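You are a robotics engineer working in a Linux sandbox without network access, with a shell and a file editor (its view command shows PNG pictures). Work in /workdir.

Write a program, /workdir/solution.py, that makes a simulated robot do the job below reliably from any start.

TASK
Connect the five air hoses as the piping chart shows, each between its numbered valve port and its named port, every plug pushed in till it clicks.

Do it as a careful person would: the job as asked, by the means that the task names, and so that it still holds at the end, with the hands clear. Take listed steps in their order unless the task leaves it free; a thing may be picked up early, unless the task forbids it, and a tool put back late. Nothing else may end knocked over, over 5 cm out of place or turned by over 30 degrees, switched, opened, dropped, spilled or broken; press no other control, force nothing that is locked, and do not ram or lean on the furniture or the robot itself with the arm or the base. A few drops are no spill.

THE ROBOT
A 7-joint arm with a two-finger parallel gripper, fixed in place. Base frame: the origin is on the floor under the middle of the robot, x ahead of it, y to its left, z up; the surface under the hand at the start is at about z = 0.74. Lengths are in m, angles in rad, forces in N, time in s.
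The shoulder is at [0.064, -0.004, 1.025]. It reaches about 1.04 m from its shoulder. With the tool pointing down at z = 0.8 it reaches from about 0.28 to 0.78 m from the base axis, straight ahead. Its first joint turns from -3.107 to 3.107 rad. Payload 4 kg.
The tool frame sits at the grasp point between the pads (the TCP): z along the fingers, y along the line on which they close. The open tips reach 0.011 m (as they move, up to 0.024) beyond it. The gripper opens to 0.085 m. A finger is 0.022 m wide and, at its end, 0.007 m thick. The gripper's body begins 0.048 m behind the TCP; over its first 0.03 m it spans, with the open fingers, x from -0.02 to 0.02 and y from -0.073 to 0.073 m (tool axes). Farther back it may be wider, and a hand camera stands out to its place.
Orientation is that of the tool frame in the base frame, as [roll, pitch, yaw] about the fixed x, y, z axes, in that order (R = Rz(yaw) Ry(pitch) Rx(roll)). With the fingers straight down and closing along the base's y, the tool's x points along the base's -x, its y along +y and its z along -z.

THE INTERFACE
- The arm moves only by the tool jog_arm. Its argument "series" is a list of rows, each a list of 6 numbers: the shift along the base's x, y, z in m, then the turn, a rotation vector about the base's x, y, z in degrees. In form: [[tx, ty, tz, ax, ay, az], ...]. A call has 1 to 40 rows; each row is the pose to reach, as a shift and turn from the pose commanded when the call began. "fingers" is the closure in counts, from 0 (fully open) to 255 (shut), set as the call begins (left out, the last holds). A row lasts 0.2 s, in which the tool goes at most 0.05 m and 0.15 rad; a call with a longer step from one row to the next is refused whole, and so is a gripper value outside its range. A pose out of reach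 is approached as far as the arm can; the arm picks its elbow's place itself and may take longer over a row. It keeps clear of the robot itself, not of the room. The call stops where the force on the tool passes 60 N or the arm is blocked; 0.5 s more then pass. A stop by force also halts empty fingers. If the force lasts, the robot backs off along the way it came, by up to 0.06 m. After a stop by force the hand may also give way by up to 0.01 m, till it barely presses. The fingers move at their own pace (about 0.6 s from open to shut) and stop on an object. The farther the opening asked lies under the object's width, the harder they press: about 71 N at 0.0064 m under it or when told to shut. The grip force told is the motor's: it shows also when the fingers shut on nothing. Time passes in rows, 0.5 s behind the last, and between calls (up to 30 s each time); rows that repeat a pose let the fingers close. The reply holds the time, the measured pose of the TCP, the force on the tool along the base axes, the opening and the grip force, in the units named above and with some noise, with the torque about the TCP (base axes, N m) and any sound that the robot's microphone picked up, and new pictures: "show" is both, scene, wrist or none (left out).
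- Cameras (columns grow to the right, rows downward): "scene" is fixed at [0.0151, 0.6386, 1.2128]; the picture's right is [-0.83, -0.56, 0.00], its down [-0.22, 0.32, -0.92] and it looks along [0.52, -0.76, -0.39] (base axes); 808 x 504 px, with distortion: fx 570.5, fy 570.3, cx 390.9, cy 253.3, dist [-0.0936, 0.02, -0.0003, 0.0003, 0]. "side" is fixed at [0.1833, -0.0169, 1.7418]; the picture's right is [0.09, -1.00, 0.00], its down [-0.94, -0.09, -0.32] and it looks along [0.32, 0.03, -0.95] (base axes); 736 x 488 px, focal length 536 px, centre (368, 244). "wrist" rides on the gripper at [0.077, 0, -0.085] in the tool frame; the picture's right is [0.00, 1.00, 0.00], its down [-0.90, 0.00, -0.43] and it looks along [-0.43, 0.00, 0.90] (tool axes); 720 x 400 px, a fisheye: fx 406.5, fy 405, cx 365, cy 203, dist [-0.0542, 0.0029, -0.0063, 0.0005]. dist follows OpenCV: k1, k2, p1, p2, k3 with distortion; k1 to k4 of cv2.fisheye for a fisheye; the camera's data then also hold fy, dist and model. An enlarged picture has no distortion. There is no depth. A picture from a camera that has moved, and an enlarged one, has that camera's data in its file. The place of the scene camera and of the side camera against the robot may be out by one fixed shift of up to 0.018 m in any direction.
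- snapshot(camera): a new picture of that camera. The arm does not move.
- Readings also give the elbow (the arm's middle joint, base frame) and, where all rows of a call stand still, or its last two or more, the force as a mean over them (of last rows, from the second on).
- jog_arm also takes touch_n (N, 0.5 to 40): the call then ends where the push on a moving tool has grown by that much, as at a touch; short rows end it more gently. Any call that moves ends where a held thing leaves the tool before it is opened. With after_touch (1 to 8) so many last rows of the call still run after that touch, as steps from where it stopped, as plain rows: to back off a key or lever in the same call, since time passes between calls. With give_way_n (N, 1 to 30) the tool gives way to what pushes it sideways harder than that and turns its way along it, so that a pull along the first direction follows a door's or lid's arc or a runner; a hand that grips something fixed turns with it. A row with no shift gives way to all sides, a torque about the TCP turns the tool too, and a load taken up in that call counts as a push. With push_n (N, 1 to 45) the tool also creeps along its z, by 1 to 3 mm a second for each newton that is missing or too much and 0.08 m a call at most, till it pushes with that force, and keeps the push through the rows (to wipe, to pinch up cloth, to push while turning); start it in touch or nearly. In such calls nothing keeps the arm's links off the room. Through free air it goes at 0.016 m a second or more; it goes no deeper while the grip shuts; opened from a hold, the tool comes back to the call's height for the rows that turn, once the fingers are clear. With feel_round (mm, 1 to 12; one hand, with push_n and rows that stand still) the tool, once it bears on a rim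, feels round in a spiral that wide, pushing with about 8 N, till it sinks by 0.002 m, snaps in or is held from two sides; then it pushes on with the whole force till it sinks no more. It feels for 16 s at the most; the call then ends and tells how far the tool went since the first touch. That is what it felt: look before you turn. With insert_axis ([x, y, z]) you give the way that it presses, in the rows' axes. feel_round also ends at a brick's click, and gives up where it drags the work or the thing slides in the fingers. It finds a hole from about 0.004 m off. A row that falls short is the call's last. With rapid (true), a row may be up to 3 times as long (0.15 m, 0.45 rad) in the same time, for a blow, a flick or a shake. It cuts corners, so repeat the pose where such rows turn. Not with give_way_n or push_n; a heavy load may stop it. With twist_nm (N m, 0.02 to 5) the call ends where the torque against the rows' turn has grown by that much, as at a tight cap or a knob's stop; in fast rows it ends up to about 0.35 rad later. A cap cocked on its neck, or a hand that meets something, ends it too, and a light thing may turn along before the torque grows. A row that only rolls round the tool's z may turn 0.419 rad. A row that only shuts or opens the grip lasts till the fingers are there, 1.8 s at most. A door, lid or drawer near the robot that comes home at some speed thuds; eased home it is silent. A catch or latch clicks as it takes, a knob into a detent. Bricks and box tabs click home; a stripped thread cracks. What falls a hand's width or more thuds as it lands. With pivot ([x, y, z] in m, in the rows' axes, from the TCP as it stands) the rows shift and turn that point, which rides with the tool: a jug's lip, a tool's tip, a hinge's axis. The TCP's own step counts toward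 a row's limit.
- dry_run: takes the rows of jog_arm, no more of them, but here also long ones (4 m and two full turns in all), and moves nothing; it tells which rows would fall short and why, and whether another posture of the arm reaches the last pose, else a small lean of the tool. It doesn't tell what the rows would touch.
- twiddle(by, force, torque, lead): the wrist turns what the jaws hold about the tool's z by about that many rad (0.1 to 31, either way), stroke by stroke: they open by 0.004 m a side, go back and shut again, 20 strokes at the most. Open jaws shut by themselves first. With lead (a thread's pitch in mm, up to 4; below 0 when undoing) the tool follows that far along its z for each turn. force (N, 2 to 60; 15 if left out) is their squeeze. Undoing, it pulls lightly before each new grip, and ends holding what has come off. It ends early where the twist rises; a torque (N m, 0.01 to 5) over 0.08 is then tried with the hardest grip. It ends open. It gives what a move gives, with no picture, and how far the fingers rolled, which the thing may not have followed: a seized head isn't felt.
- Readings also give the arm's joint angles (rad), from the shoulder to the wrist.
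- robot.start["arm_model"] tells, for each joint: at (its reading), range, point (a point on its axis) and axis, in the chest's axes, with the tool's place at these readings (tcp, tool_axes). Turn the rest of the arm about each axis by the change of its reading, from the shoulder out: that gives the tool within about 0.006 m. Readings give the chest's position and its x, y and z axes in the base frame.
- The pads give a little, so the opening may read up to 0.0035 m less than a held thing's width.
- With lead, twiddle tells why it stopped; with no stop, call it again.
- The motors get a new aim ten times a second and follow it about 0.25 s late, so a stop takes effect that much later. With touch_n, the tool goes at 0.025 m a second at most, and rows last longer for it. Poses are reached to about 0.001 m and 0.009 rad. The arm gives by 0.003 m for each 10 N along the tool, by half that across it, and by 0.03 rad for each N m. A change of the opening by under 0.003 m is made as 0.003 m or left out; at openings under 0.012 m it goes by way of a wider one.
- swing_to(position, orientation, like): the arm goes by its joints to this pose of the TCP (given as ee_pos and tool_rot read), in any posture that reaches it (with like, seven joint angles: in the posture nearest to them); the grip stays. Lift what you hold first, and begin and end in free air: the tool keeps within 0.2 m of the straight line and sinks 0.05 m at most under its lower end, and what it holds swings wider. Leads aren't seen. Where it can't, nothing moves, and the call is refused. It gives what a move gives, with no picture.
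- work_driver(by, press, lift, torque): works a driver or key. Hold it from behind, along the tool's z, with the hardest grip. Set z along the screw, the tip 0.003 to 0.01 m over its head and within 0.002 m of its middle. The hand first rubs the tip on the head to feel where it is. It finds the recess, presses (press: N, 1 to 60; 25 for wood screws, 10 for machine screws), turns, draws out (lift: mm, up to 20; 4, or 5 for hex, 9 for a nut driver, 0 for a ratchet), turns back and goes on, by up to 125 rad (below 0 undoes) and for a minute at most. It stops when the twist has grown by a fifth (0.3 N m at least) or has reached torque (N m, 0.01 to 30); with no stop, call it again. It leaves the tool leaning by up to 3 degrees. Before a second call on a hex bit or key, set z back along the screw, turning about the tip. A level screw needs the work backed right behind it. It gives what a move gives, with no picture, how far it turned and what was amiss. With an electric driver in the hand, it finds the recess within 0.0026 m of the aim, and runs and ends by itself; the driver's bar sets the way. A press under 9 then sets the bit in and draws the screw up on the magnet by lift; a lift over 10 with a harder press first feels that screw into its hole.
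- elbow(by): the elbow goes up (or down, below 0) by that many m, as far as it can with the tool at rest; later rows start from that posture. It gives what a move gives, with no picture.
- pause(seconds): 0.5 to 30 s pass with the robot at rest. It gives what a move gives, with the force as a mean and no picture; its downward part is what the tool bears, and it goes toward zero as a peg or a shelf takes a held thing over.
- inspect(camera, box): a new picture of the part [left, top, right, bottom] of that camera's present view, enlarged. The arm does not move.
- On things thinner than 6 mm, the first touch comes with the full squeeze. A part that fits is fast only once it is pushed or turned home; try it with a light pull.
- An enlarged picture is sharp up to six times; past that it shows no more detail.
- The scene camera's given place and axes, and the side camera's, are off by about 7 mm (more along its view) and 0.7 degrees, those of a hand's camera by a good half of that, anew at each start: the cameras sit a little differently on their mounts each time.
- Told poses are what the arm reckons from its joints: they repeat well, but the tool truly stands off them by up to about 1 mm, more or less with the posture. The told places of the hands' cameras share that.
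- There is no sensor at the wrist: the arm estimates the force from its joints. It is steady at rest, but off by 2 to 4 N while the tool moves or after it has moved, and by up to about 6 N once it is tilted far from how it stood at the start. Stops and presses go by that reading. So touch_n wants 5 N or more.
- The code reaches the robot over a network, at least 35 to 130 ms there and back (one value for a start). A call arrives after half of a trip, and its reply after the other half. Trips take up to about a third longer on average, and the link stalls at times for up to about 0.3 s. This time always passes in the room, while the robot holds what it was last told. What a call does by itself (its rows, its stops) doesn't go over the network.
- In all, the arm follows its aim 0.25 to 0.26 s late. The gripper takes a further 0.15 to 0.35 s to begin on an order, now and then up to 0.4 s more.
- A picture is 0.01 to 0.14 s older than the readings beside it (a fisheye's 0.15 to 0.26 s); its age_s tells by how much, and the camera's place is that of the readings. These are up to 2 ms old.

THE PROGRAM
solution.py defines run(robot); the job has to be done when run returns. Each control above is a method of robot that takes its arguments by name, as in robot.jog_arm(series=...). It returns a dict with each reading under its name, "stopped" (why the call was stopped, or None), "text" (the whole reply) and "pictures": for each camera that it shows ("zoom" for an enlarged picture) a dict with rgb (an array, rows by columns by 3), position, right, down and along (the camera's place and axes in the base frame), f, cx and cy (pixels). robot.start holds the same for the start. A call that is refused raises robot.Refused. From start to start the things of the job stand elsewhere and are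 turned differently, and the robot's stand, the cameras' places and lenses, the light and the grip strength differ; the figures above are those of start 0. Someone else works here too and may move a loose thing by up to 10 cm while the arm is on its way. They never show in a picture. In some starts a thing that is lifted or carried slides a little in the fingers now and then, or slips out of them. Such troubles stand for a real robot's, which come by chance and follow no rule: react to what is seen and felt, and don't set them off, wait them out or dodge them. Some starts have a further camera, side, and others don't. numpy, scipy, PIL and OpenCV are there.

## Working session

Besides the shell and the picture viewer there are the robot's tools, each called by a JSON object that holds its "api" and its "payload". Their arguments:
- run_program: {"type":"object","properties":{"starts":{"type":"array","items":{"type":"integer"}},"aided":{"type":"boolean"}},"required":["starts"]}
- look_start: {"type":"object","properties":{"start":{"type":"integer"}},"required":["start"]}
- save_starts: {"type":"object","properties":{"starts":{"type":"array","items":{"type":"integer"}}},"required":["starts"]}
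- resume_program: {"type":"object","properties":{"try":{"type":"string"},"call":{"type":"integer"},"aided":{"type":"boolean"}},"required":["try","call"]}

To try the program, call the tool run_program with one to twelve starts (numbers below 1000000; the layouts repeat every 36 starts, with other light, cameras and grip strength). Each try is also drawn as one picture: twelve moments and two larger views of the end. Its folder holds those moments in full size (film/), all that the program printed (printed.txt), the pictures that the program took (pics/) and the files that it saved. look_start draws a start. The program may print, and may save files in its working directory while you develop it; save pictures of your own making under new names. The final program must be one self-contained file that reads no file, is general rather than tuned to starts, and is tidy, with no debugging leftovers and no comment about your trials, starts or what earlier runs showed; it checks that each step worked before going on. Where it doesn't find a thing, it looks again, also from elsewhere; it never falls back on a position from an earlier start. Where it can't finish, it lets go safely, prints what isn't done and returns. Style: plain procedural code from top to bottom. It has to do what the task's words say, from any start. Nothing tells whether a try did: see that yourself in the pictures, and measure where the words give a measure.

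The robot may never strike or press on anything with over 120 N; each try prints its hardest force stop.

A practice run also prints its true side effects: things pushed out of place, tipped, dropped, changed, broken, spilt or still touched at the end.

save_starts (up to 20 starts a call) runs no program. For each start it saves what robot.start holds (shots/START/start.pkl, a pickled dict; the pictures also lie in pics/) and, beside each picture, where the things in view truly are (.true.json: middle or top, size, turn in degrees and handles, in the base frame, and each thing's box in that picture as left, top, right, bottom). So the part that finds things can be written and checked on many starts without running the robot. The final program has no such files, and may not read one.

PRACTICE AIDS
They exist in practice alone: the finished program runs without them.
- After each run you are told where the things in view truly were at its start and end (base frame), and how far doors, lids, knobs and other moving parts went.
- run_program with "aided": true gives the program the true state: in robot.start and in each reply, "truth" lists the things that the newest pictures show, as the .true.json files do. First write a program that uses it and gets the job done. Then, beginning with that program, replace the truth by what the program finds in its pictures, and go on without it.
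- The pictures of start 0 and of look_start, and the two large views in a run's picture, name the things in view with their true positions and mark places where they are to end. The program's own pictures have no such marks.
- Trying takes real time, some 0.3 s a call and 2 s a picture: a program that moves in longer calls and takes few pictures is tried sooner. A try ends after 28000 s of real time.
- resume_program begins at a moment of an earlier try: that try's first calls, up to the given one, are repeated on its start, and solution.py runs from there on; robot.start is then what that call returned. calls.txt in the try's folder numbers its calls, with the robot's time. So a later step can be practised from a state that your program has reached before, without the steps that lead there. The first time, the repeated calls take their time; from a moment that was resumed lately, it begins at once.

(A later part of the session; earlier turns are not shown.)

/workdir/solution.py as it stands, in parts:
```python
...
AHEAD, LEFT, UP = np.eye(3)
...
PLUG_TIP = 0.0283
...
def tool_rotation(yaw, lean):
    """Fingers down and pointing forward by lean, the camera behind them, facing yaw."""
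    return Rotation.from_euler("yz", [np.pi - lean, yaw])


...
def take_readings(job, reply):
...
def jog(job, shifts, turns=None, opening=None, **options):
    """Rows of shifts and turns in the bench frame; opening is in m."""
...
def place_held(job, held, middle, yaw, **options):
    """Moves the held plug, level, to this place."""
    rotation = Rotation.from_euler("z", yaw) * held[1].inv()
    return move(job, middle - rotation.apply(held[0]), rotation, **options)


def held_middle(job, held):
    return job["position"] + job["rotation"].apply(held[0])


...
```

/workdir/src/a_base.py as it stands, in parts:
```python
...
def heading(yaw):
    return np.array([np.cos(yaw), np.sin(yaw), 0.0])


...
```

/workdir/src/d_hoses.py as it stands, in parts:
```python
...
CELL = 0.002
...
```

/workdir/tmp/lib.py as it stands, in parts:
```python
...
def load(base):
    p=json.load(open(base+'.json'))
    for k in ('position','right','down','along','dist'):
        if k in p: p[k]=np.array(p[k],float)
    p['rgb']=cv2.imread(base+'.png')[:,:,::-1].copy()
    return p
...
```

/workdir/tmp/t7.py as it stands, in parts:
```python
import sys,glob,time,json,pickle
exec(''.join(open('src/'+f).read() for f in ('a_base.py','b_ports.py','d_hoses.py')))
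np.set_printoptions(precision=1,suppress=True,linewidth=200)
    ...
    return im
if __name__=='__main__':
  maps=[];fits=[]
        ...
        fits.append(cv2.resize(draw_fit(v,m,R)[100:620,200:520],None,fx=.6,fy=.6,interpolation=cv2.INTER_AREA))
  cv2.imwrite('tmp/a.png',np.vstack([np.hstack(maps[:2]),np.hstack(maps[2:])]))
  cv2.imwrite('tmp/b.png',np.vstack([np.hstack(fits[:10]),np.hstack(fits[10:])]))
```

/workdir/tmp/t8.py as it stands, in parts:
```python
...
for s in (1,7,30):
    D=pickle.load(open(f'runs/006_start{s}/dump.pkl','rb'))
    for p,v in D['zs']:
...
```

```bash
cd /workdir; cut -c1-330 runs/007_start0/log.txt
```

```text
== step 0 t 59.0 calls 17 y(-35,138,9 -10° 1.6) y(-43,78,8 -10° 1.6) b(-41,280,8 -20° 1.6) b(-57,222,8 -20° 1.6) r(-99,-103,8 29° 1.6) r(-51,-143,8 29° 1.6) g(-49,26,8 -14° 1.6) g(-65,-29,8 -20° 1.6) w(-49,-279,11 -10° 1.6) w(-63,-337,9 -20° 1.6)
choice white [ -64.  -338.   749.5] ('SEAT', np.float64(2.5947956957816287))
  fit 0.66 [-2.9  0.4 -0.3] [-0.  -1.   5.2]
close (array([-2.1,  1.1, -1.5]), array([5.2, 1. ]))
take [0.3, 0.0, 0.003, 0.024] w 0.016 dz [-0.3 -0.   0.1] [-3.1  0.  20.5]
  fit 0.58 [ 1.1  2.1 -0.5] [ 0.6 -0.1  0.1]
  bore [0.  0.7 0.5]
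lined w 0.016 (array([-4. ,  2.1, 21.3]), np.float64(16.1), 'bore', array([0. , 0.7, 0.5]))
  ! None snap [ -22.5 -317.9  811.5] [-10.5   0.5   2.5]
push True -3.1:0,0,0 -1.0:0,0,0 1.2:0,1,0 2.7:0,2,-1 4.5:-2,1,-2 5.0:-3,1,-1 7.6:-3,3,-2 9.2:-5,1,0 10.3:-9,3,0 11.3:-13,3,0 15.3:-11,1,0 15.4:-2,0,-1 lat [-0.1 -0.3]

== step 1 t 131.8 calls 49 y(-43,78,8 -10° 1.6) y(-35,136,9 -5° 1.6) b(-41,280,9 -14° 1.6) b(-57,222,8 -10° 1.6) r(-99,-103,8 25° 1.6) r(-51,-143,8 29° 1.6) g(-49,26,8 -10° 1.6) g(-65,-29,8 -14° 1.6) w(-49,-279,11 -10° 1.7)
choice red [ -52. -144.  748.] ('OPEN', np.float64(4.630073597836256))
  fit 0.62 [-2.2 -0.5  1.7] [-0.1 -1.   3.4]
close (array([-1. , -1.2,  0.2]), array([3.4, 1. ]))
take [0.45, 0.0, 0.003, 0.024] w 0.016 dz [-0.1 -0.3  0.1] [-2.8  0.  22.1]
  fit 0.57 [ 0.8  2.1 -1. ] [-0.2  0.   0.4]
  bore [0.  0.5 0.7]
lined w 0.016 (array([-3.1,  2.1, 23.4]), np.float64(24.8), 'bore', array([0. , 0.5, 0.7]))
  ! None snap [ -22.9 -227.6  812.1] [-32.9   8.5   9.8]
push True -3.0:0,0,0 -0.6:0,0,0 0.7:0,0,0 2.9:0,0,0 4.3:-1,0,-1 4.8:-3,0,0 5.3:-6,0,0 6.7:-10,0,0 9.8:-9,0,0 10.2:-14,0,3 10.4:-19,0,5 11.5:-23,1,4 11.5:-29,1,6 14.2:-30,3,6 14.5:-33,3,7 14.5:-34,4,8 14.6:-35,6,10 14.7:-36,7,12 14.8:-36,8,12 16.5:-34,8,10 16.7:-2,0,-2 lat [-0.1 -1.9]

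== step 2 t 215.8 calls 90 y(-43,78,9 -10° 1.6) y(-35,138,9 -10° 1.6) b(-41,280,9 -10° 1.6) b(-57,222,8 -20° 1.6) r(-97,-103,8 29° 1.6) g(-49,28,8 -10° 1.6) g(-65,-31,8 -14° 1.6) w(-49,-279,9 -10° 1.7)
choice green [-66. -32. 748.] ('CLOSE', np.float64(2.5678674735077727))
  fit 0.62 [-0.9  1.3  0.8] [ 0.  -1.3  0. ]
close (array([-0.1,  1.4,  0. ]), array([0. , 1.3]))
take [0.3, 0.0, 0.003, 0.024] w 0.016 dz [-0.1  0.5  0.5] [-2.8 -0.  20.9]
  fit 0.66 [ 0.5  1.6 -0.5] [-0.3  0.4  0.1]
  bore [0.  0.1 0.7]
lined w 0.016 (array([-3.2,  1.6, 21.5]), np.float64(16.2), 'bore', array([0. , 0.1, 0.7]))
  ! stopped in row 4: the arm was blocked; the commanded pose is now the measured one None [ -22.9 -177.8  812.4] [-32.8  10.6   9. ]
push False -3.1:0,0,0 -1.1:0,-1,0 1.1:-1,0,0 2.5:-1,0,0 3.9:-3,-1,0 4.4:-5,-1,1 5.2:-8,0,2 6.0:-11,0,3 9.0:-8,0,2 9.8:-12,0,4 10.3:-17,1,5 10.7:-21,2,5 11.6:-26,2,5 11.5:-32,3,7 11.7:-34,4,7 11.6:-34,4,8 11.8:-34,6,7 11.7:-34,7,7 11.7:-34,7,8 11.8:-34,9,8 12.3:-35,9,9 12.5:-35,9,8 lat [-0.5 -0.5]
  fit 0.64 [-0.6  0.3 -0.1] [ 0.6 -4.7  0. ]
  bore [0.  0.3 0.4]
  fit 0.64 [ 0.9  0.3 -0.2] [ 0.6 -0.4  0.1]
  bore [0.  0.4 0.6]
lined w 0.016 (array([-3.4,  2.1, 21.8]), np.float64(11.2), 'bore', array([0. , 0.4, 0.6]))
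  ! None snap [ -18.5 -178.   812.2] [-27.8   1.9   6.9]
push True -3.7:0,0,0 -1.4:0,1,0 0.6:0,1,0 2.3:1,0,0 4.3:0,0,-1 5.1:-2,0,0 5.5:-5,1,0 6.4:-7,0,0 9.8:-6,1,1 10.2:-11,3,3 10.5:-15,3,4 11.1:-20,3,5 11.2:-27,3,6 11.3:-29,3,7 16.7:-28,2,6 16.7:-1,0,0 lat [-0.2 -1.7]

== step 3 t 336.7 calls 153 y(-43,78,9 -10° 1.6) y(-35,136,9 -5° 1.6) b(-57,222,9 -10° 1.7) b(-41,280,11 -14° 1.6) r(-97,-103,8 29° 1.6) g(-45,26,8 29° 1.6) w(-49,-279,9 -10° 1.7)
choice yellow [-44.   78.  749.5] ('1', np.float64(2.673833338489785))
  fit 0.70 [-0.6 -0.1 -0.6] [ 0.4 -1.   2.1]
close (array([-0.1, -0.1, -1.5]), array([2.1, 1. ]))
take [0.3, 0.0, 0.003, 0.024] w 0.016 dz [0.3 0.9 0.3] [-2.6 -0.  20.6]
  fit 0.62 [ 0.9  2.2 -1. ] [ 0.3 -0.2  0. ]
  bore [0.  0.5 0.4]
lined w 0.016 (array([-3.2,  2.2, 21.8]), np.float64(16.0), 'bore', array([0. , 0.5, 0.4]))
  ! None snap [-21.6  87.2 812. ] [-17.4  -1.3   3.5]
push True -3.5:0,0,0 -0.7:0,-1,0 0.9:0,-2,0 2.8:0,-1,0 4.7:0,-1,1 5.7:-2,-2,1 8.1:-4,-1,1 9.5:-4,-1,0 10.7:-8,0,2 11.2:-12,0,4 12.2:-17,-1,6 15.5:-17,-3,5 15.7:-3,-2,0 lat [-0.3 -0.3]

== step 4 t 406.5 calls 186 y(-35,136,9 -10° 1.6) b(-41,280,8 -10° 1.6) b(-57,222,8 -10° 1.6) r(-99,-103,8 35° 1.6) g(-47,24,8 29° 1.6) w(-49,-279,9 -10° 1.7)
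choice green [-48.  24. 748.] ('4', np.float64(5.411253206670371))
  fit 0.63 [-1.1  0.6  1. ] [ 0.4 -1.3  3. ]
close (array([-0.7,  0.2,  0. ]), array([3. , 1.3]))
take [0.3, 0.0, 0.003, 0.024] w 0.016 dz [ 0.2 -0.7  0.4] [-2.9  0.  20.8]
  fit 0.59 [ 0.1  1.6 -0.9] [ 0.3 -0.   0.6]
  bore [0.  0.2 0.4]
lined w 0.016 (array([-2.8,  1.6, 21.7]), np.float64(15.9), 'bore', array([0. , 0.2, 0.4]))
  ! None snap [-20.5 -47.8 811.9] [-28.5   1.4   5.4]
push True -2.4:0,0,0 -0.7:1,0,1 1.4:2,0,0 3.4:0,0,-1 4.7:-3,-1,0 5.1:-5,-1,2 5.8:-8,-1,2 9.4:-6,0,2 9.6:-9,0,2 10.2:-14,0,4 11.2:-20,0,5 11.5:-24,-1,5 12.1:-29,0,6 12.1:-34,0,8 15.9:-30,0,5 16.2:-3,0,0 lat [-0.3 -1. ]

== step 5 t 481.8 calls 222 y(-33,138,8 -10° 1.5) b(-41,280,9 -10° 1.7) b(-57,222,8 -20° 1.6) r(-99,-103,8 35° 1.6) w(-49,-279,9 -10° 1.6)
choice blue [-42.  280.  749.5] ('2', np.float64(3.1262361537019956))
  fit 0.62 [-0.6  0.1 -0.6] [ 0.2 -0.8 -4.9]
close (array([-0. ,  0.1, -1.5]), array([-4.9,  0.8]))
take [0.45, -0.2, 0.003, 0.028] w 0.016 dz [ 0.8 -0.4 -0.3] [-2.1  0.  21.5]
  fit 0.54 [ 2.6  2.1 -1. ] [ 0.3 -0.1 -0. ]
  bore [0.  0.4 0.2]
lined w 0.016 (array([-4. ,  2.1, 23.5]), np.float64(24.8), 'bore', array([0. , 0.4, 0.2]))
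  ! None snap [-26.5  42.5 811.4] [-10.9   0.3   3.7]
push True -2.8:0,0,0 -1.2:0,0,1 1.2:-1,0,0 2.7:-1,0,0 4.7:-2,0,0 5.5:-4,0,1 7.7:-4,0,0 9.4:-6,0,0 10.6:-11,0,2 11.5:-16,0,4 15.2:-13,0,2 15.3:-2,0,0 lat [ 0.2 -0.3]

== step 6 t 553.4 calls 254 y(-31,138,9 -10° 1.5) r(-99,-103,8 35° 1.6) w(-49,-279,11 -10° 1.7)
choice yellow [-32.  138.  749.5] ('BACK', np.float64(3.555381607183298))
  fit 0.68 [-1.8 -0.6 -0.7] [ 0.6 -0.8  3.4]
close (array([-1.4, -0.3, -1.5]), array([3.4, 0.8]))
take [0.45, 0.0, 0.007, 0.021] w 0.016 dz [ 0.1 -0.3  0.6] [-6.   0.  24.4]
  fit 0.60 [ 0.8  2.1 -0.4] [-0.1 -0.1  0.5]
  bore [0.  0.3 0.4]
lined w 0.016 (array([-6.5,  2.1, 25.1]), np.float64(24.9), 'bore', array([0. , 0.3, 0.4]))
  ! None snap [-28.1 277.4 812.2] [-20.3  -2.7   5.6]
push True -3.1:0,0,0 -1.6:1,0,0 0.7:1,0,0 2.8:0,0,0 4.0:-1,-1,-1 4.7:-2,-1,-1 5.4:-5,-1,0 6.4:-7,-1,0 9.8:-7,-1,1 10.2:-10,-1,2 11.2:-14,-2,4 11.6:-17,-3,3 12.1:-21,-4,4 16.2:-22,-2,5 16.2:-1,3,-3 lat [-0.2 -0.5]

== step 7 t 629.4 calls 289 b(-231,276,11 85° 1.7) r(-99,-103,8 29° 1.6) w(-51,-279,12 -10° 1.6)
choice red [-100. -104.  748.] ('3', np.float64(6.296420903994922))
  fit 0.63 [-0.6 -0.1  1.2] [ 0.6 -1.   4. ]
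close (array([ 0. , -0.1,  0. ]), array([4., 1.]))
take [0.45, 0.0, 0.003, 0.024] w 0.016 dz [-0.1 -0.4  1. ] [-2.5  0.  23.2]
  fit 0.59 [0.7 1.9 0.1] [-0.2  0.   0.5]
  bore [0.  0.2 0.6]
lined w 0.016 (array([-3.2,  1.9, 23.4]), np.float64(24.8), 'bore', array([0. , 0.2, 0.6]))
  ! None snap [-25.1  -2.9 812.4] [-10.3  -0.2   5. ]
push True -3.4:0,0,0 -1.0:1,1,2 1.5:1,1,0 3.5:1,0,0 4.2:0,0,1 5.2:-2,0,2 5.9:-4,0,2 8.7:-4,0,1 10.0:-8,-1,3 10.9:-11,-2,4 12.1:-14,0,6 15.7:-11,0,4 15.7:0,0,0 lat [-0.2 -0.1]

== step 8 t 703.0 calls 322 b(-231,276,11 85° 1.7) w(-51,-279,11 -10° 1.7)
choice white [ -52. -280.  751.] ('5', np.float64(5.023040274615249))
  fit 0.65 [-0.7  0.3 -0.6] [ 0.1 -0.4  0.2]
close (array([ 0.2,  0.3, -2.1]), array([0.2, 0.4]))
take [0.45, -0.2, 0.011, 0.025] w 0.016 dz [ 0.6 -0.1  0.1] [-9.   0.  24.5]
  fit 0.50 [ 2.6  1.8 -1.5] [-0.1 -0.2 -0.6]
  bore [0.  0.2 0.3]
lined w 0.016 (array([-10.7,   1.8,  26.9]), np.float64(25.1), 'bore', array([0. , 0.2, 0.3]))
  ! None snap [-33.1 -92.3 811.9] [-16.5   1.1   4.4]
push True -3.0:0,0,0 -1.2:0,0,0 1.2:0,0,0 2.5:-2,0,0 4.1:-3,1,1 4.9:-6,0,1 6.0:-9,0,1 8.9:-7,1,1 9.8:-11,1,3 10.5:-14,1,4 11.1:-19,1,6 12.0:-21,2,5 16.0:-18,0,4 16.1:-2,0,-1 lat [ 0.2 -0.3]

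== step 9 t 779.9 calls 356 b(-231,276,11 85° 1.7)
choice blue [-232.  276.  751.] ('PUSH', np.float64(4.972938330322233))
  fit 0.69 [-1.9 -0.5 -0.9] [ 0.2 -0.8  4.1]
close (array([ 0.4, -1.2, -2.4]), array([4.1, 0.8]))
take [0.3, 0.0, 0.003, 0.024] w 0.016 dz [ 0.2 -0.   0.3] [-2.8  0.  20. ]
  fit 0.62 [ 1.   1.7 -1.4] [ 0.2 -0.6  0.4]
  bore [0.  0.3 0.7]
lined w 0.016 (array([-3.4,  1.7, 21.6]), np.float64(15.8), 'bore', array([0. , 0.3, 0.7]))
  ! None snap [-20.1 177.8 811.5] [-31.3  -4.3   7.6]
push True -2.5:0,0,0 -0.4:0,0,0 1.5:0,0,0 3.3:0,0,0 4.4:-2,0,2 5.3:-4,0,2 6.2:-7,0,3 10.1:-4,1,1 10.3:-8,1,2 11.1:-14,1,4 11.8:-20,0,5 12.3:-24,-1,5 12.4:-30,-2,7 12.6:-35,-2,7 16.7:-32,-4,7 16.9:-3,1,1 lat [-0.1 -1.3]

== step 10 t 858.6 calls 392 
cpu 92.14490153700001
```

View /workdir/runs/007_start0/film.png

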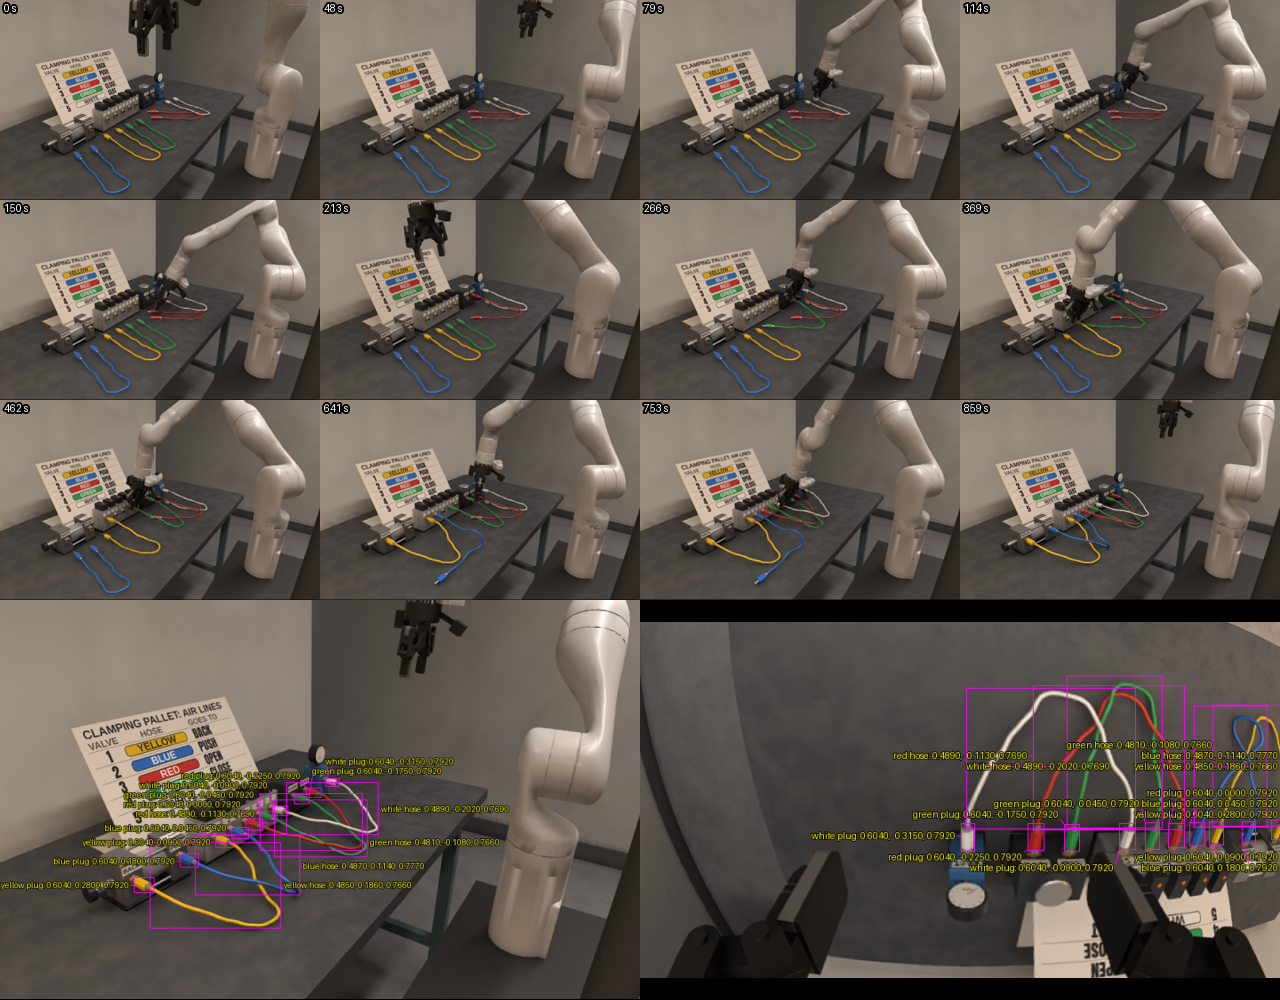

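```bash
cd /workdir && grep -v "^  fit\|^  bore\|^lined" runs/007_start1/log.txt | cut -c1-300; sed -n 128,131p runs/007_start0/calls.txt | cut -c1-300
```

```text
== step 0 t 60.0 calls 16 y(-53,130,8 -29° 1.6) y(-23,180,8 -29° 1.6) b(-159,302,8 -10° 1.7) b(-171,240,8 -5° 1.6) r(-103,-129,8 -29° 1.6) r(-73,-77,8 -29° 1.6) g(-101,0,8 25° 1.6) g(-133,56,8 20° 1.6) w(-45,-321,8 -20° 1.7) w(-29,-263,8 -20° 1.6)
choice red [-104. -130.  748.] ('OPEN', np.float64(2.2400121674423263))
close (array([0.4, 1.4, 0. ]), array([-0.2,  0.5]))
take [0.3, 0.0, 0.003, 0.024] w 0.0161 dz [0.4 0.3 0. ] [-2.7 -0.  20.3]
  ! None snap [ -23.6 -223.4  811.4] [-17.2   0.8   4.4]
push True -3.7:0,0,0 -1.4:0,0,0 0.6:0,1,0 1.7:0,1,1 3.6:-1,0,1 4.8:-4,0,3 6.7:-5,0,1 8.8:-7,1,2 9.6:-11,2,4 10.5:-15,1,4 13.3:-14,2,3 14.9:-16,3,6 15.0:-1,2,0 lat [-0.3  0.4]

== step 1 t 128.2 calls 49 y(-53,130,8 -35° 1.6) y(-23,180,8 -29° 1.6) b(-171,240,8 -5° 1.6) b(-159,302,8 -5° 1.6) r(-27,-83,8 -20° 1.6) g(-167,20,9 70° 1.7) g(-97,-3,8 59° 1.7) w(-47,-321,8 -20° 1.7) w(-31,-263,8 -20° 1.6)
choice white [ -48. -322.  748.] ('SEAT', np.float64(3.157435393914861))
close (array([1.2, 1.6, 0. ]), array([3.7, 0.7]))
take [0.3, 0.0, 0.003, 0.024] w 0.0161 dz [ 0.  -0.3  0.1] [-2.7  0.  20.4]
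  ! stopped in row 8: the held thing left the tool; the commanded pose is now the measured one None [ -55.8 -318.9  858.9] [ 1.  -2.6 -2.5]

== step 2 t 171.2 calls 66 y(-53,130,8 -29° 1.6) y(-23,180,8 -29° 1.6) b(-171,240,8 -5° 1.6) b(-159,302,8 -5° 1.6) r(-27,-85,8 -25° 1.6) g(-167,20,8 70° 1.7) g(-95,-3,8 55° 1.7) w(-29,-319,8 -20° 1.6) w(-31,-263,8 -20° 1.6)
choice yellow [-24. 180. 748.] ('1', np.float64(2.0742513055809937))
close (array([1.4, 3.5, 0. ]), array([-0.7,  0.3]))
take [0.45, 0.0, 0.003, 0.024] w 0.0161 dz [ 0.6 -0.2 -0. ] [-2.2 -0.  21.9]
  ! None snap [-27.   92.  811.7] [-11.3  -3.9   2.3]
push True -2.5:0,0,0 -0.9:0,0,0 1.1:0,1,0 2.8:0,0,0 3.9:-2,0,1 6.4:-2,0,0 9.2:-2,-1,0 10.6:-4,-1,0 12.0:-8,-2,1 13.2:-12,-3,4 16.4:-11,-1,4 16.5:-2,0,0 lat [-0.2 -0.2]

== step 3 t 239.1 calls 99 y(-49,122,8 5° 1.7) b(-159,302,8 -10° 1.7) b(-151,220,8 5° 1.6) r(-27,-85,8 -25° 1.6) g(-167,20,8 70° 1.7) g(-95,-3,8 55° 1.7) w(-29,-319,9 -14° 1.6) w(-29,-263,8 -20° 1.6)
choice white [ -30.  -320.   749.5] ('SEAT', np.float64(6.758245030759622))
close (array([ 1.1,  0.6, -1.5]), array([1.6, 0.5]))
take [0.3, 0.0, 0.003, 0.024] w 0.0161 dz [ 0.2 -0.3  0.9] [-2.2  0.  21.1]
  ! None snap [ -23.6 -313.3  812.5] [-11.3   0.9   1.4]
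push True -3.4:0,0,0 -1.6:0,0,0 0.7:0,0,0 2.7:1,0,1 4.3:0,1,1 5.3:-2,0,2 7.0:-2,1,1 9.4:-3,1,1 10.4:-7,1,2 11.9:-10,2,4 14.6:-10,2,3 14.7:-1,0,0 lat [ 0.  -0.4]

== step 4 t 302.4 calls 131 y(-49,122,8 5° 1.7) b(-159,302,8 -10° 1.6) b(-151,220,8 5° 1.6) r(-27,-83,8 -20° 1.6) g(-167,20,8 70° 1.7) g(-95,-3,8 55° 1.7) w(-31,-263,9 -14° 1.6)
choice green [-96.  -4. 748.] ('CLOSE', np.float64(7.827811823530283))
close (array([ 0.2, -0.8,  0. ]), array([ 1.3, -1.5]))
take [0.3, 0.0, 0.003, 0.024] w 0.0161 dz [0.3 0.1 0.4] [-2.4  0.  20.7]
  ! None snap [ -22.  -173.2  810.3] [-19.4  -0.8   1.9]
push True -3.0:0,0,0 -1.5:0,0,1 0.7:0,0,0 2.4:-1,-1,0 4.1:-2,0,-1 4.9:-4,0,0 6.0:-7,0,0 8.3:-6,0,0 9.7:-9,0,1 10.4:-13,1,3 11.3:-17,1,3 13.7:-19,0,4 16.0:-20,0,4 16.0:-3,0,0 lat [-0.1 -0.6]

== step 5 t 371.8 calls 165 y(-49,122,8 5° 1.7) b(-159,302,8 -10° 1.6) b(-151,220,8 5° 1.6) r(-17,-85,8 5° 1.6) g(-175,-11,8 80° 1.7) w(-31,-263,9 -14° 1.5)
choice red [-18. -86. 748.] ('3', np.float64(7.811241912423089))
close (array([-1.3,  0. ,  0. ]), array([6.7, 0.5]))
take [0.45, 0.0, 0.003, 0.024] w 0.0161 dz [ 0.1 -0.5 -0. ] [-2.6  0.  22.2]
  ! None snap [-25.9   2.1 811.7] [-18.3  -2.4   1.8]
push True -2.7:0,0,0 -0.8:0,0,0 0.9:0,0,-1 3.0:0,-1,0 4.7:-1,0,0 5.4:-4,-1,1 6.0:-6,-1,2 7.1:-8,-2,2 10.6:-9,0,2 11.4:-12,0,2 11.7:-17,0,4 12.6:-21,-1,7 16.6:-18,-1,4 16.7:0,0,-1 lat [ 0.1 -0.1]

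== step 6 t 443.1 calls 199 y(-49,122,8 5° 1.7) b(-159,300,8 -5° 1.6) b(-151,220,8 5° 1.6) g(-173,-9,8 80° 1.7) w(-29,-263,9 -10° 1.6)
choice blue [-160.  300.  748.] ('2', np.float64(11.744359641589428))
close (array([0.4, 2.9, 0. ]), array([-1.1,  0.6]))
take [0.3, 0.0, 0.003, 0.024] w 0.0161 dz [ 0.3 -0.4 -0.1] [-2.4  0.  20.2]
  ! None snap [-22.7  47.1 812.6] [-11.5  -1.3   1.5]
push True -3.3:0,0,0 -1.3:0,0,0 0.6:0,0,1 2.6:0,0,0 4.3:-1,0,0 5.1:-2,0,0 7.4:-3,0,0 9.3:-4,0,1 10.7:-8,0,2 11.2:-11,0,4 14.6:-11,0,4 14.6:-3,-1,1 lat [0.  0.2]

== step 7 t 513.1 calls 231 y(-29,108,8 10° 1.6) b(-139,214,9 70° 1.7) g(-173,-9,8 80° 1.7) w(-31,-263,9 -14° 1.6)
choice white [ -32.  -264.   749.5] ('5', np.float64(9.74682168588042))
close (array([ 1.1,  1.1, -1.3]), array([3.9, 1.4]))
take [0.45, 0.2, 0.011, 0.025] w 0.0161 dz [0.5 0.1 0.3] [-9.  -0.  25.4]
  ! None snap [-34.4 -87.9 810.2] [-13.6  -3.    0.6]
push True -3.5:0,0,0 -1.1:0,0,0 0.5:-1,0,0 2.3:-2,-2,1 3.5:-4,-2,1 4.6:-7,-3,2 7.2:-4,-1,1 8.1:-8,-2,2 9.2:-13,-1,4 9.8:-15,-1,5 14.3:-15,-1,4 14.3:-3,-1,0 lat [ 0.2 -0.4]

== step 8 t 581.0 calls 263 y(-29,108,8 10° 1.6) b(-137,216,8 70° 1.6) g(-173,-9,8 80° 1.7)
choice blue [-138.  216.  748.] ('PUSH', np.float64(7.917903171702576))
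close (array([ 0.1, -1.6,  0. ]), array([3.4, 0.8]))
take [0.45, 0.0, 0.007, 0.024] w 0.0161 dz [0.8 0.  0.3] [-6.   0.  24.1]
  ! None snap [-28.8 182.1 811.5] [-13.7  -4.5   1.6]
push True -3.1:0,0,0 -1.2:0,0,0 0.5:0,0,0 2.5:0,1,0 4.5:-1,0,1 5.6:-3,0,1 6.8:-4,0,1 9.5:-3,0,1 10.3:-7,0,2 11.8:-11,-2,3 14.4:-12,-2,3 15.7:-14,-2,4 15.7:-2,0,0 lat [0.1 0. ]

== step 9 t 651.5 calls 296 y(-27,108,8 14° 1.6) g(-173,-9,8 80° 1.7)
choice yellow [-28. 108. 748.] ('BACK', np.float64(6.626589900179444))
close (array([-0.4,  0.2,  0. ]), array([-5.9,  0.7]))
  ! stopped in row 5: the force on the tool changed by as much as was asked; the commanded pose now lies on the row's line, as far along as the tool got None [-53.8  92.2 778.8] [-5.9 -9.3  4.9]
take [0.45, -0.2, 0.011, 0.028] w 0.0307 dz [ -5.5 -14.9  12.3] None
  ! stopped in row 6: the held thing left the tool; the commanded pose is now the measured one None [-72.4 101.2 819.6] [ 1.3 -1.2 -2.3]

== step 10 t 694.3 calls 312 y(-23,104,8 14° 1.6) g(-173,-9,9 80° 1.7)
choice yellow [-24. 104. 748.] ('BACK', np.float64(6.72778717717339))
close (array([-0.9,  2.2,  0. ]), array([2.8, 0.6]))

== step 11 t 721.7 calls 319 y(-23,106,8 20° 1.6) g(-173,-9,8 80° 1.7)
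choice yellow [-24. 106. 748.] ('BACK', np.float64(8.524640901998144))
close (array([-0.8, -0.4,  0. ]), array([-2.3,  0.6]))

== step 12 t 749.3 calls 326 y(-23,106,8 14° 1.6) g(-173,-9,9 80° 1.7)
choice yellow [-24. 106. 748.] ('BACK', np.float64(6.78293716407803))
close (array([-0.9, -0.4,  0. ]), array([2.8, 0.4]))

== step 13 t 775.4 calls 333 y(-23,106,8 14° 1.6) g(-173,-9,8 80° 1.7)
choice yellow [-24. 106. 748.] ('BACK', np.float64(6.6605779090862995))
close (array([-0.7, -0.1,  0. ]), array([2.8, 0.7]))

== step 14 t 801.4 calls 340 y(-23,106,8 14° 1.6) g(-173,-9,8 80° 1.7)
choice yellow [-24. 106. 748.] ('BACK', np.float64(7.722503529406197))
close (array([-0.9, -0.2,  0. ]), array([2.8, 0.5]))
cpu 115.003989338
128 276.5 s jog_arm
129 277.9 s jog_arm
130 279.3 s jog_arm
131 281.3 s jog_arm
```

```bash
cd /workdir && cat > tmp/v.py <<'E'
# v.py rundir [steps]  -> tmp/a.png maps per step
import sys,pickle
exec(''.join(open('src/'+f).read() for f in ('a_base.py','b_ports.py','d_hoses.py','e_plan.py')))
BGR={'yellow':(0,220,255),'blue':(255,120,0),'red':(0,0,255),'green':(0,200,0),'white':(255,255,255)}
def unj(v): return dict(v,rgb=cv2.imdecode(v['rgb'],1))
def draw_map(hoses,plugs,ports=None,k=1.25,choice=None,label=''):
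    im=np.zeros((int(0.36/CELL*k)+8,int(0.92/CELL*k),3),np.uint8)
    px=lambda p:(int((0.46-p[1])/CELL*k),int(-p[0]/CELL*k)+8)
    A=sorted([(p[2],px(p),c) for c,P in hoses.items() for p in P])
    for z,q,c in A: cv2.rectangle(im,q,(q[0]+1,q[1]+1),tuple(float(j*min(1,0.4+(z-0.74)*14)) for j in BGR[c]),-1)
    for p in plugs: cv2.arrowedLine(im,px(p['middle']),px(p['middle']+0.03*heading(p['yaw'])),(255,0,255),1)
    if ports:
        for n,m in ports.items(): cv2.circle(im,px(m),3,(160,160,160),1)
    if choice: cv2.line(im,px(choice[0]['middle']),px(ports[choice[1]]),(255,255,0),1)
    cv2.putText(im,label,(3,im.shape[0]-5),0,.5,(255,255,255),1)
    im[:,-1]=90;im[-1]=90
    return im
def grid(ims,c):
    while len(ims)%c: ims.append(ims[0]*0)
    return np.vstack([np.hstack(ims[i:i+c]) for i in range(0,len(ims),c)])
if __name__=='__main__':
    D=pickle.load(open(sys.argv[1]+'/dump.pkl','rb'))
    st=[int(a) for a in sys.argv[2:]] or range(len(D['steps']))
    ims=[draw_map(D['steps'][i]['hoses'],D['steps'][i]['plugs'],D['steps'][i]['job']['ports'],choice=D['steps'][i].get('choice'),label=str(i)) for i in st]
    cv2.imwrite('tmp/a.png',grid(ims,3 if len(ims)>4 else 2))
E
python tmp/v.py runs/007_start1 0 1 2 3 4 5 6 7 8 9 10 14
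```

```text
(no output)
```

View /workdir/tmp/a.png

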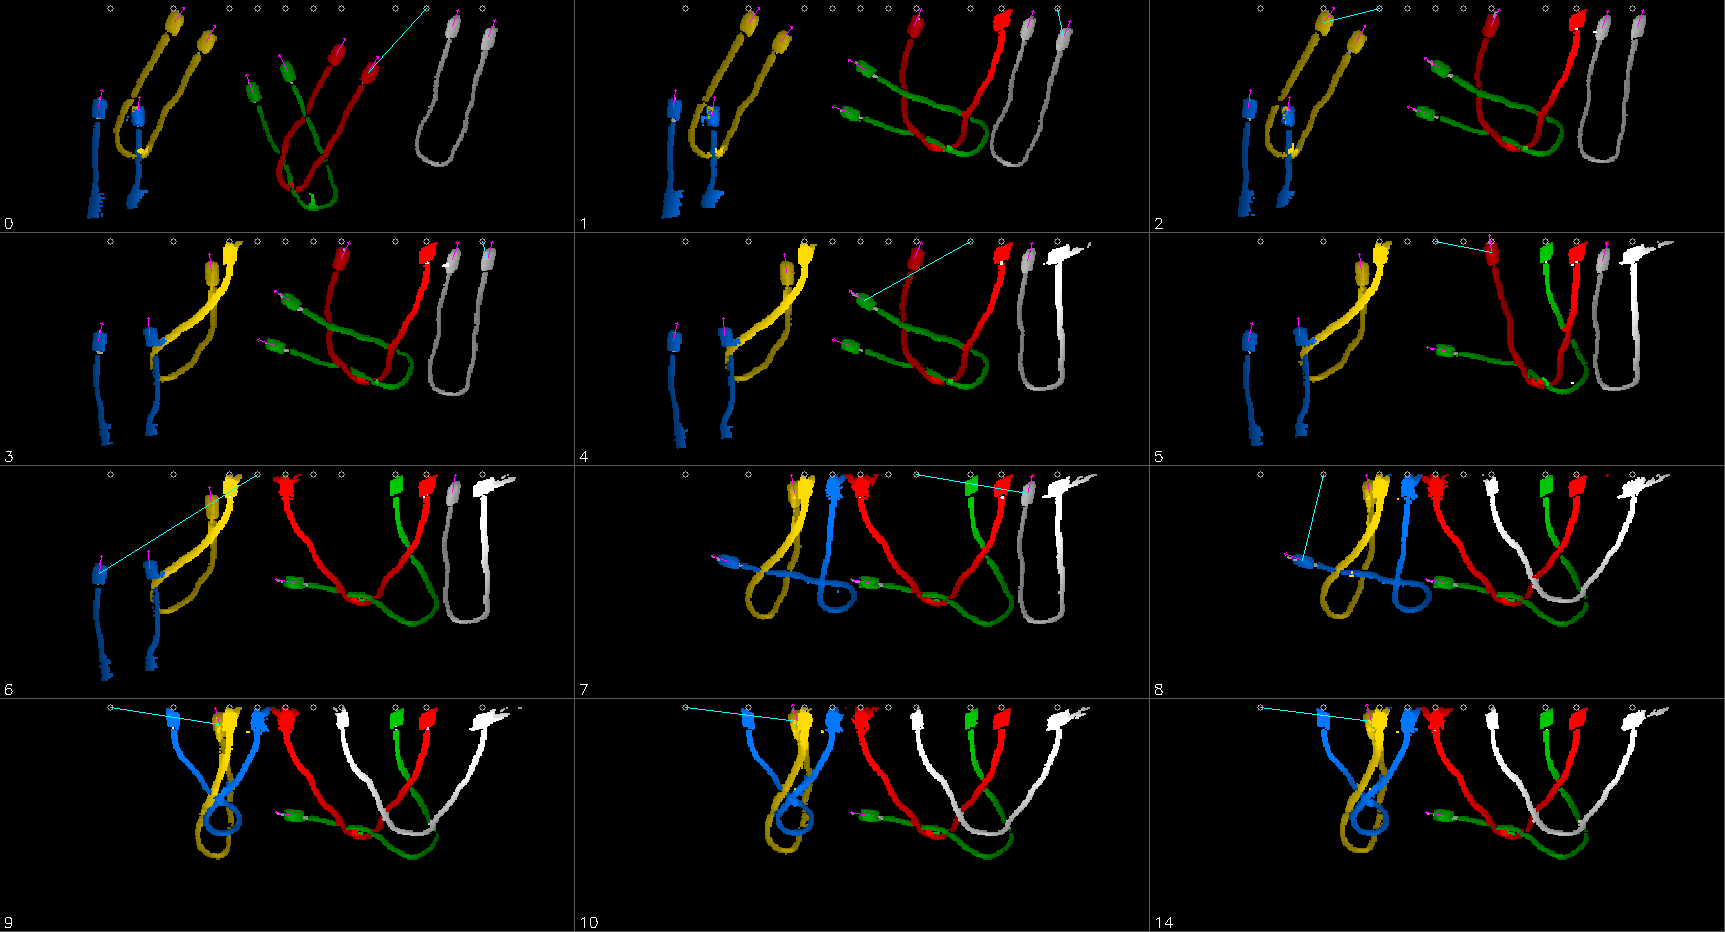

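```bash
cd /workdir && python - <<'E'
import pickle,numpy as np
from scipy.spatial.transform import Rotation as R
S=pickle.load(open('shots/0/start.pkl','rb'));M=S['arm_model']
np.set_printoptions(precision=3,suppress=True,linewidth=200)
print(M.keys() if isinstance(M,dict) else M)
J=M['joints']
def fk(q):
    Rm=R.identity();t=np.zeros(3);out=[]
    for j,a in zip(J,q):
        p=Rm.apply(j['point'])+t;ax=Rm.apply(j['axis']);out.append((p,ax))
        r=R.from_rotvec(ax*(a-j['at']));Rm=r*Rm;t=r.apply(t-p)+p
    return out,Rm.apply(M['tcp'])+t
o,tcp=fk([0.113, 1.016, -0.843, 1.361, -2.19, -1.045, -1.143]);print(tcp)
pt=tcp+[0,0,-0.0185]
print([round(float(np.cross(pt-p,[35,0,0])@a),1) for p,a in o]);print([j['range'] for j in J])
E
```

```text
dict_keys(['at', 'range', 'point', 'axis', 'slides', 'tcp', 'tool_axes'])Traceback (most recent call last):
  File "<stdin>", line 6, in <module>
KeyError: 'joints'
```

```bash
cd /workdir && cat > tmp/fk.py <<'E'
import pickle,numpy as np
from scipy.spatial.transform import Rotation as R
S=pickle.load(open('shots/0/start.pkl','rb'));M=S['arm_model']
np.set_printoptions(precision=3,suppress=True,linewidth=200)
def fk(q):
    Rm=R.identity();t=np.zeros(3);out=[]
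    for pt,ax,at,a in zip(M['point'],M['axis'],M['at'],q):
        p=Rm.apply(pt)+t;ax=Rm.apply(ax);out.append((p,ax))
        r=R.from_rotvec(ax*(a-at));Rm=r*Rm;t=r.apply(t-p)+p
    return out,Rm.apply(M['tcp'])+t
if __name__=='__main__':
  o,tcp=fk([0.113, 1.016, -0.843, 1.361, -2.19, -1.045, -1.143]);print(tcp,np.array([p for p,a in o]))
  pt=tcp+[0,0,-0.0185]
  print([round(float(np.cross(pt-p,[35,0,0])@a),1) for p,a in o]);print(M['range'])
E
python tmp/fk.py
```

```text
[ 0.597  0.281 -0.215] [[ 0.06   0.    -0.128]
 [ 0.061 -0.005  0.   ]
 [ 0.239  0.008  0.111]
 [ 0.414  0.033  0.226]
 [ 0.501  0.2    0.137]
 [ 0.547  0.283  0.09 ]
 [ 0.574  0.282 -0.075]]
[-9.8, -8.1, 6.2, -15.4, 8.9, 4.7, -0.0]
[[-3.05433, 3.05433], [-2.19911, 2.19911], [-3.05433, 3.05433], [0.03491, 2.53073], [-3.05433, 3.05433], [-2.04204, 2.04204], [-3.05433, 3.05433]]
```

```bash
cd /workdir && sed -n 108,124p runs/007_start0/calls.txt | tr '\n' ';'; python - <<'E'
import pickle,numpy as np
D=pickle.load(open('runs/007_start0/dump.pkl','rb'));j=D['steps'][2]['job']
print(j['origin'].tolist(),j['turn'].as_rotvec().tolist(),j['mount'].tolist(),j['ports']['CLOSE'].tolist())
E
```

```text
108 245.7 s inspect;109 249.1 s jog_arm;110 250.5 s jog_arm;111 251.9 s jog_arm;112 253.4 s jog_arm;113 254.8 s jog_arm;114 256.3 s jog_arm;115 257.7 s jog_arm;116 259.2 s jog_arm;117 260.6 s jog_arm;118 262.1 s jog_arm;119 263.5 s jog_arm;120 264.9 s jog_arm;121 266.4 s jog_arm;122 267.8 s jog_arm;123 269.3 s jog_arm;124 270.7 s jog_arm;[0.6144210740171996, 0.003907984506192713, 0.0] [0.0, 0.0, 0.003601864726493391] [0.0006856049058155989, 0.0031317959503589874, 0.0023348428805059136, 0.0009310847624071561, -0.0032264451524237456, -0.008024594233648217] [0.0, -0.17606974266755362, 0.7916028558374643]
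```

```bash
cd /workdir && cat src/[a-h]_*.py > solution.py && cat >> solution.py <<'E'

import pickle
def run(robot):
    np.set_printoptions(precision=1, suppress=True, linewidth=200)
    job = {"robot": robot, "origin": np.array([0.6144210740171996, 0.003907984506192713, 0.0]), "turn": Rotation.from_rotvec([0,0,0.0036]), "mount": np.array([0.0006856049058155989, 0.0031317959503589874, 0.0023348428805059136, 0.0009310847624071561, -0.0032264451524237456, -0.008024594233648217]), "connected": []}
    take_readings(job, robot.pause(seconds=0.5))
    held = (np.array([-3.2,1.6,21.5])/1000, tool_rotation(0, np.radians(16.2)).inv())
    mouth = np.array([0, -0.17597, 0.7923])
    for gap in (0.007, 0.003):
        place_held(job, held, mouth - (PLUG_TIP + gap) * AHEAD, 0, step=0.004)
    start, rest, R0 = job["position"], job["force"], job["rotation"]
    step, turn = 0.002 * AHEAD, np.zeros(3)
    log=[]
    for k in range(32):
        before = job["position"]
        part = np.array([[0.5], [1], [1], [1]])
        reply = jog(job, part * step, part * turn)
        load = job["force"] - rest
        depth = held_middle(job, held)[0] + PLUG_TIP
        log.append((reply["joint angles"], reply["mean force"] if "mean force" in reply else reply["wrist_force"], reply["ft_torque"]))
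        print("%.1f"%(depth*1000), load, (held_middle(job, held)-mouth)[1:]*1000, np.degrees((job["rotation"]*R0.inv()).as_rotvec()), np.array(reply["ft_torque"])*10, reply.get("heard"), reply["stopped"])
        if reply["stopped"]:
            break
        lag = step[0] - (job["position"] - before)[0]
        turn = 0.7 * (R0 * job["rotation"].inv()).as_rotvec()
        aside = np.clip(0.00015 * (load - np.clip(load, -2, 2)), -0.0008, 0.0008) * [0, 1, 1]
        step = aside + (0.002 if depth < 0.006 else 0.003) * AHEAD + (lag * 0.29 * UP if depth > 0.004 else 0)
    pickle.dump(log, open("log.pkl","wb"))
E
```

```text
(no output)
```

{"api": "resume_program", "payload": {"try": "007_start0", "call": 108}}

```text
start 0: the program ran to its end; ended at 281 s after 24 calls; force stops 0; side effects: green hose b is still touched; picture: runs/008_start0/film.png
truly, at the start (base frame, m): yellow hose middle [0.449, 0.126, 0.744]; yellow plug middle [0.581, 0.138, 0.748], turned -98.0 degrees; yellow plug middle [0.573, 0.078, 0.748], turned -98.0 degrees; blue hose middle [0.442, 0.284, 0.744]; blue plug middle [0.575, 0.28, 0.748], turned -105.0 degrees; blue plug middle [0.56, 0.222, 0.748], turned -105.0 degrees; red hose middle [0.434, -0.195, 0.744]; red plug middle [0.517, -0.102, 0.748], turned -60.0 degrees; red plug middle [0.565, -0.143, 0.748], turned -57.0 degrees; green hose middle [0.433, 0.031, 0.744]; green plug middle [0.566, 0.027, 0.748], turned -105.0 degrees; green plug middle [0.551, -0.031, 0.748], turned -105.0 degrees; white hose middle [0.432, -0.284, 0.746]; white plug middle [0.566, -0.279, 0.748], turned -100.0 degrees; white plug middle [0.552, -0.337, 0.748], turned -105.0 degrees
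truly, at the end (base frame, m): yellow hose middle [0.449, 0.126, 0.744]; yellow plug middle [0.581, 0.138, 0.748], turned -98.0 degrees; yellow plug middle [0.573, 0.078, 0.748], turned -98.0 degrees; blue hose middle [0.442, 0.284, 0.744]; blue plug middle [0.575, 0.28, 0.748], turned -105.0 degrees; blue plug middle [0.56, 0.222, 0.748], turned -105.0 degrees; red hose middle [0.451, -0.218, 0.756]; red plug middle [0.518, -0.101, 0.748], turned -56.0 degrees; red plug middle [0.604, -0.225, 0.792], turned -90.0 degrees; green hose middle [0.471, -0.101, 0.755]; green plug middle [0.569, 0.027, 0.748], turned -60.0 degrees; green plug middle [0.604, -0.175, 0.792], turned -90.0 degrees; white hose middle [0.461, -0.311, 0.756]; white plug middle [0.566, -0.279, 0.748], turned -100.0 degrees; white plug middle [0.604, -0.315, 0.792], turned -90.0 degrees; piping chart middle [0.818, 0.0, 0.873], turned -91.0 degrees
-0.3 [-0.8 -0.7  1.9] [ 0.1 -0.1] [0. 0. 0.] [-1.7  3.4  3.7] None None
1.0 [-0.7  0.5  0.7] [-0.2  0.1] [-0.   0.   0.1] [-3.8  3.7  3.3] None None
3.5 [-2.1 -0.6  0.1] [-0.2  0.1] [0. 0. 0.] [-2.9  0.8  4. ] None None
4.0 [-4.4 -0.1  1.1] [-0.3 -0.1] [0.1 0.2 0.1] [-3.1  1.7  4.1] None None
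4.8 [-7.1 -0.   0.5] [0.1 0.3] [-0.   0.  -0.4] [-3.1  1.4  4. ] None None
5.1 [-9.8  1.   1.5] [-0.3  0.1] [-0.3  0.3  0.1] [-3.6  0.8  3.8] None None
6.0 [-11.6  -0.4   0.5] [-0.1  0. ] [ 0.1  0.3 -0.1] [-3.5  1.2  3.9] None None
9.4 [-11.1   0.6  -0.4] [-0.3  0.1] [ 0.1  0.3 -0.1] [-3.8  1.5  4. ] None None
9.9 [-13.6  -0.2   1. ] [-0.3 -0. ] [-0.1 -0.1 -0.1] [-1.5  4.2  4.7] None None
10.3 [-18.1  -0.7   1. ] [-0.  -0.2] [ 0.   0.3 -0.1] [0.8 4.1 5.7] None None
11.0 [-22.5   0.5   3.4] [0.1 0.1] [ 0.   0.5 -0.2] [-0.7  5.6  5.2] None None
11.9 [-25.9   0.5   4.7] [-0.1  0.2] [0.2 0.5 0.2] [-1.7  6.9  3.6] None None
12.0 [-30.9   1.5   5.7] [-0.1  0.2] [0.  0.5 0.2] [-1.6  7.2  4.1] None None
12.1 [-31.6   2.4   5. ] [-0.1  0.2] [0.  0.8 0.2] [-1.5  6.6  4.4] None None
15.9 [-30.7   2.5  -0.4] [-0.1 -0.2] [-0.   0.   0.1] [-3.1  5.   3.6] snap None
16.0 [-32.9   4.3   1.6] [-0.1 -0.3] [-0.1  0.4  0.2] [-2.6  4.   3.8] None None
16.0 [-33.    4.5   0.5] [-0.1 -0.4] [-0.3  0.7 -0.1] [-1.2  3.7  4. ] None None
16.0 [-33.4   5.5  -0.2] [-0.1 -0.4] [-0.3  0.8 -0.1] [-1.4  3.6  3.8] None None
16.0 [-33.8   7.3   0.7] [-0.2 -0.5] [-0.3  0.8 -0. ] [-1.2  4.9  4.2] None None
16.1 [-34.8   8.8   2.2] [-0.3 -0.5] [-0.3  0.6  0.1] [-1.8  4.8  4.1] None None
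16.1 [-34.9   9.5   0.7] [-0.2 -0.6] [-0.2  0.9 -0. ] [-0.3  2.1  2.6] None stopped in row 4: the arm was blocked; the commanded pose is now the measured one
```

```bash
cd /workdir && python - <<'E'
exec(open('tmp/fk.py').read().replace("__name__=='__main__'","0"))
np.set_printoptions(precision=2)
L=pickle.load(open('runs/008_start0/log.pkl','rb'))
for q,f,t in L[8:]:
    o,tcp=fk(q);f=np.array(f)-np.array(L[0][1]);t=np.array(t)
    print(np.array([(np.cross(tcp-p,f)+t)@a for p,a in o]),f)
print(q,o[4][1],o[5][1])
E
```

```text
[-1.54  2.25  3.14  6.12 -0.97 -3.78  0.49] [-12.73   0.39  -0.9 ]
[-2.49  2.93  4.24  7.9  -1.4  -4.96  0.52] [-17.27  -0.1   -0.9 ]
[-2.68  2.59  4.34  9.56 -1.91 -6.04  0.52] [-21.73   1.13   1.5 ]
[-3.42  2.4   5.   10.56 -2.21 -7.03  0.39] [-25.06   1.12   2.83]
[-3.72  2.79  5.49 12.74 -2.82 -8.19  0.43] [-30.11   2.07   3.82]
[-3.34  3.33  5.39 13.4  -3.06 -8.27  0.46] [-30.83   2.95   3.15]
[-3.24  5.52  6.62 14.08 -2.95 -8.29  0.43] [-29.88   3.02  -2.3 ]
[-2.65  5.15  5.72 14.93 -3.45 -8.41  0.43] [-32.06   4.83  -0.26]
[-2.5   5.86  5.81 15.31 -3.69 -8.39  0.42] [-32.17   5.02  -1.42]
[-2.1   6.38  5.73 15.88 -3.93 -8.45  0.4 ] [-32.63   6.01  -2.09]
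[-1.13  6.4   4.85 16.49 -4.35 -8.33  0.44] [-33.01   7.85  -1.17]
[-0.52  6.02  4.1  16.97 -4.62 -8.27  0.44] [-33.97   9.35   0.33]
[-0.32  6.81  4.08 17.25 -4.99 -8.05  0.26] [-34.1   10.    -1.22]
[-0.911, 0.955, -0.958, 1.677, -2.1, -0.77, -0.454] [-0.79 -0.31  0.53] [ 0.42 -0.9   0.12]
```

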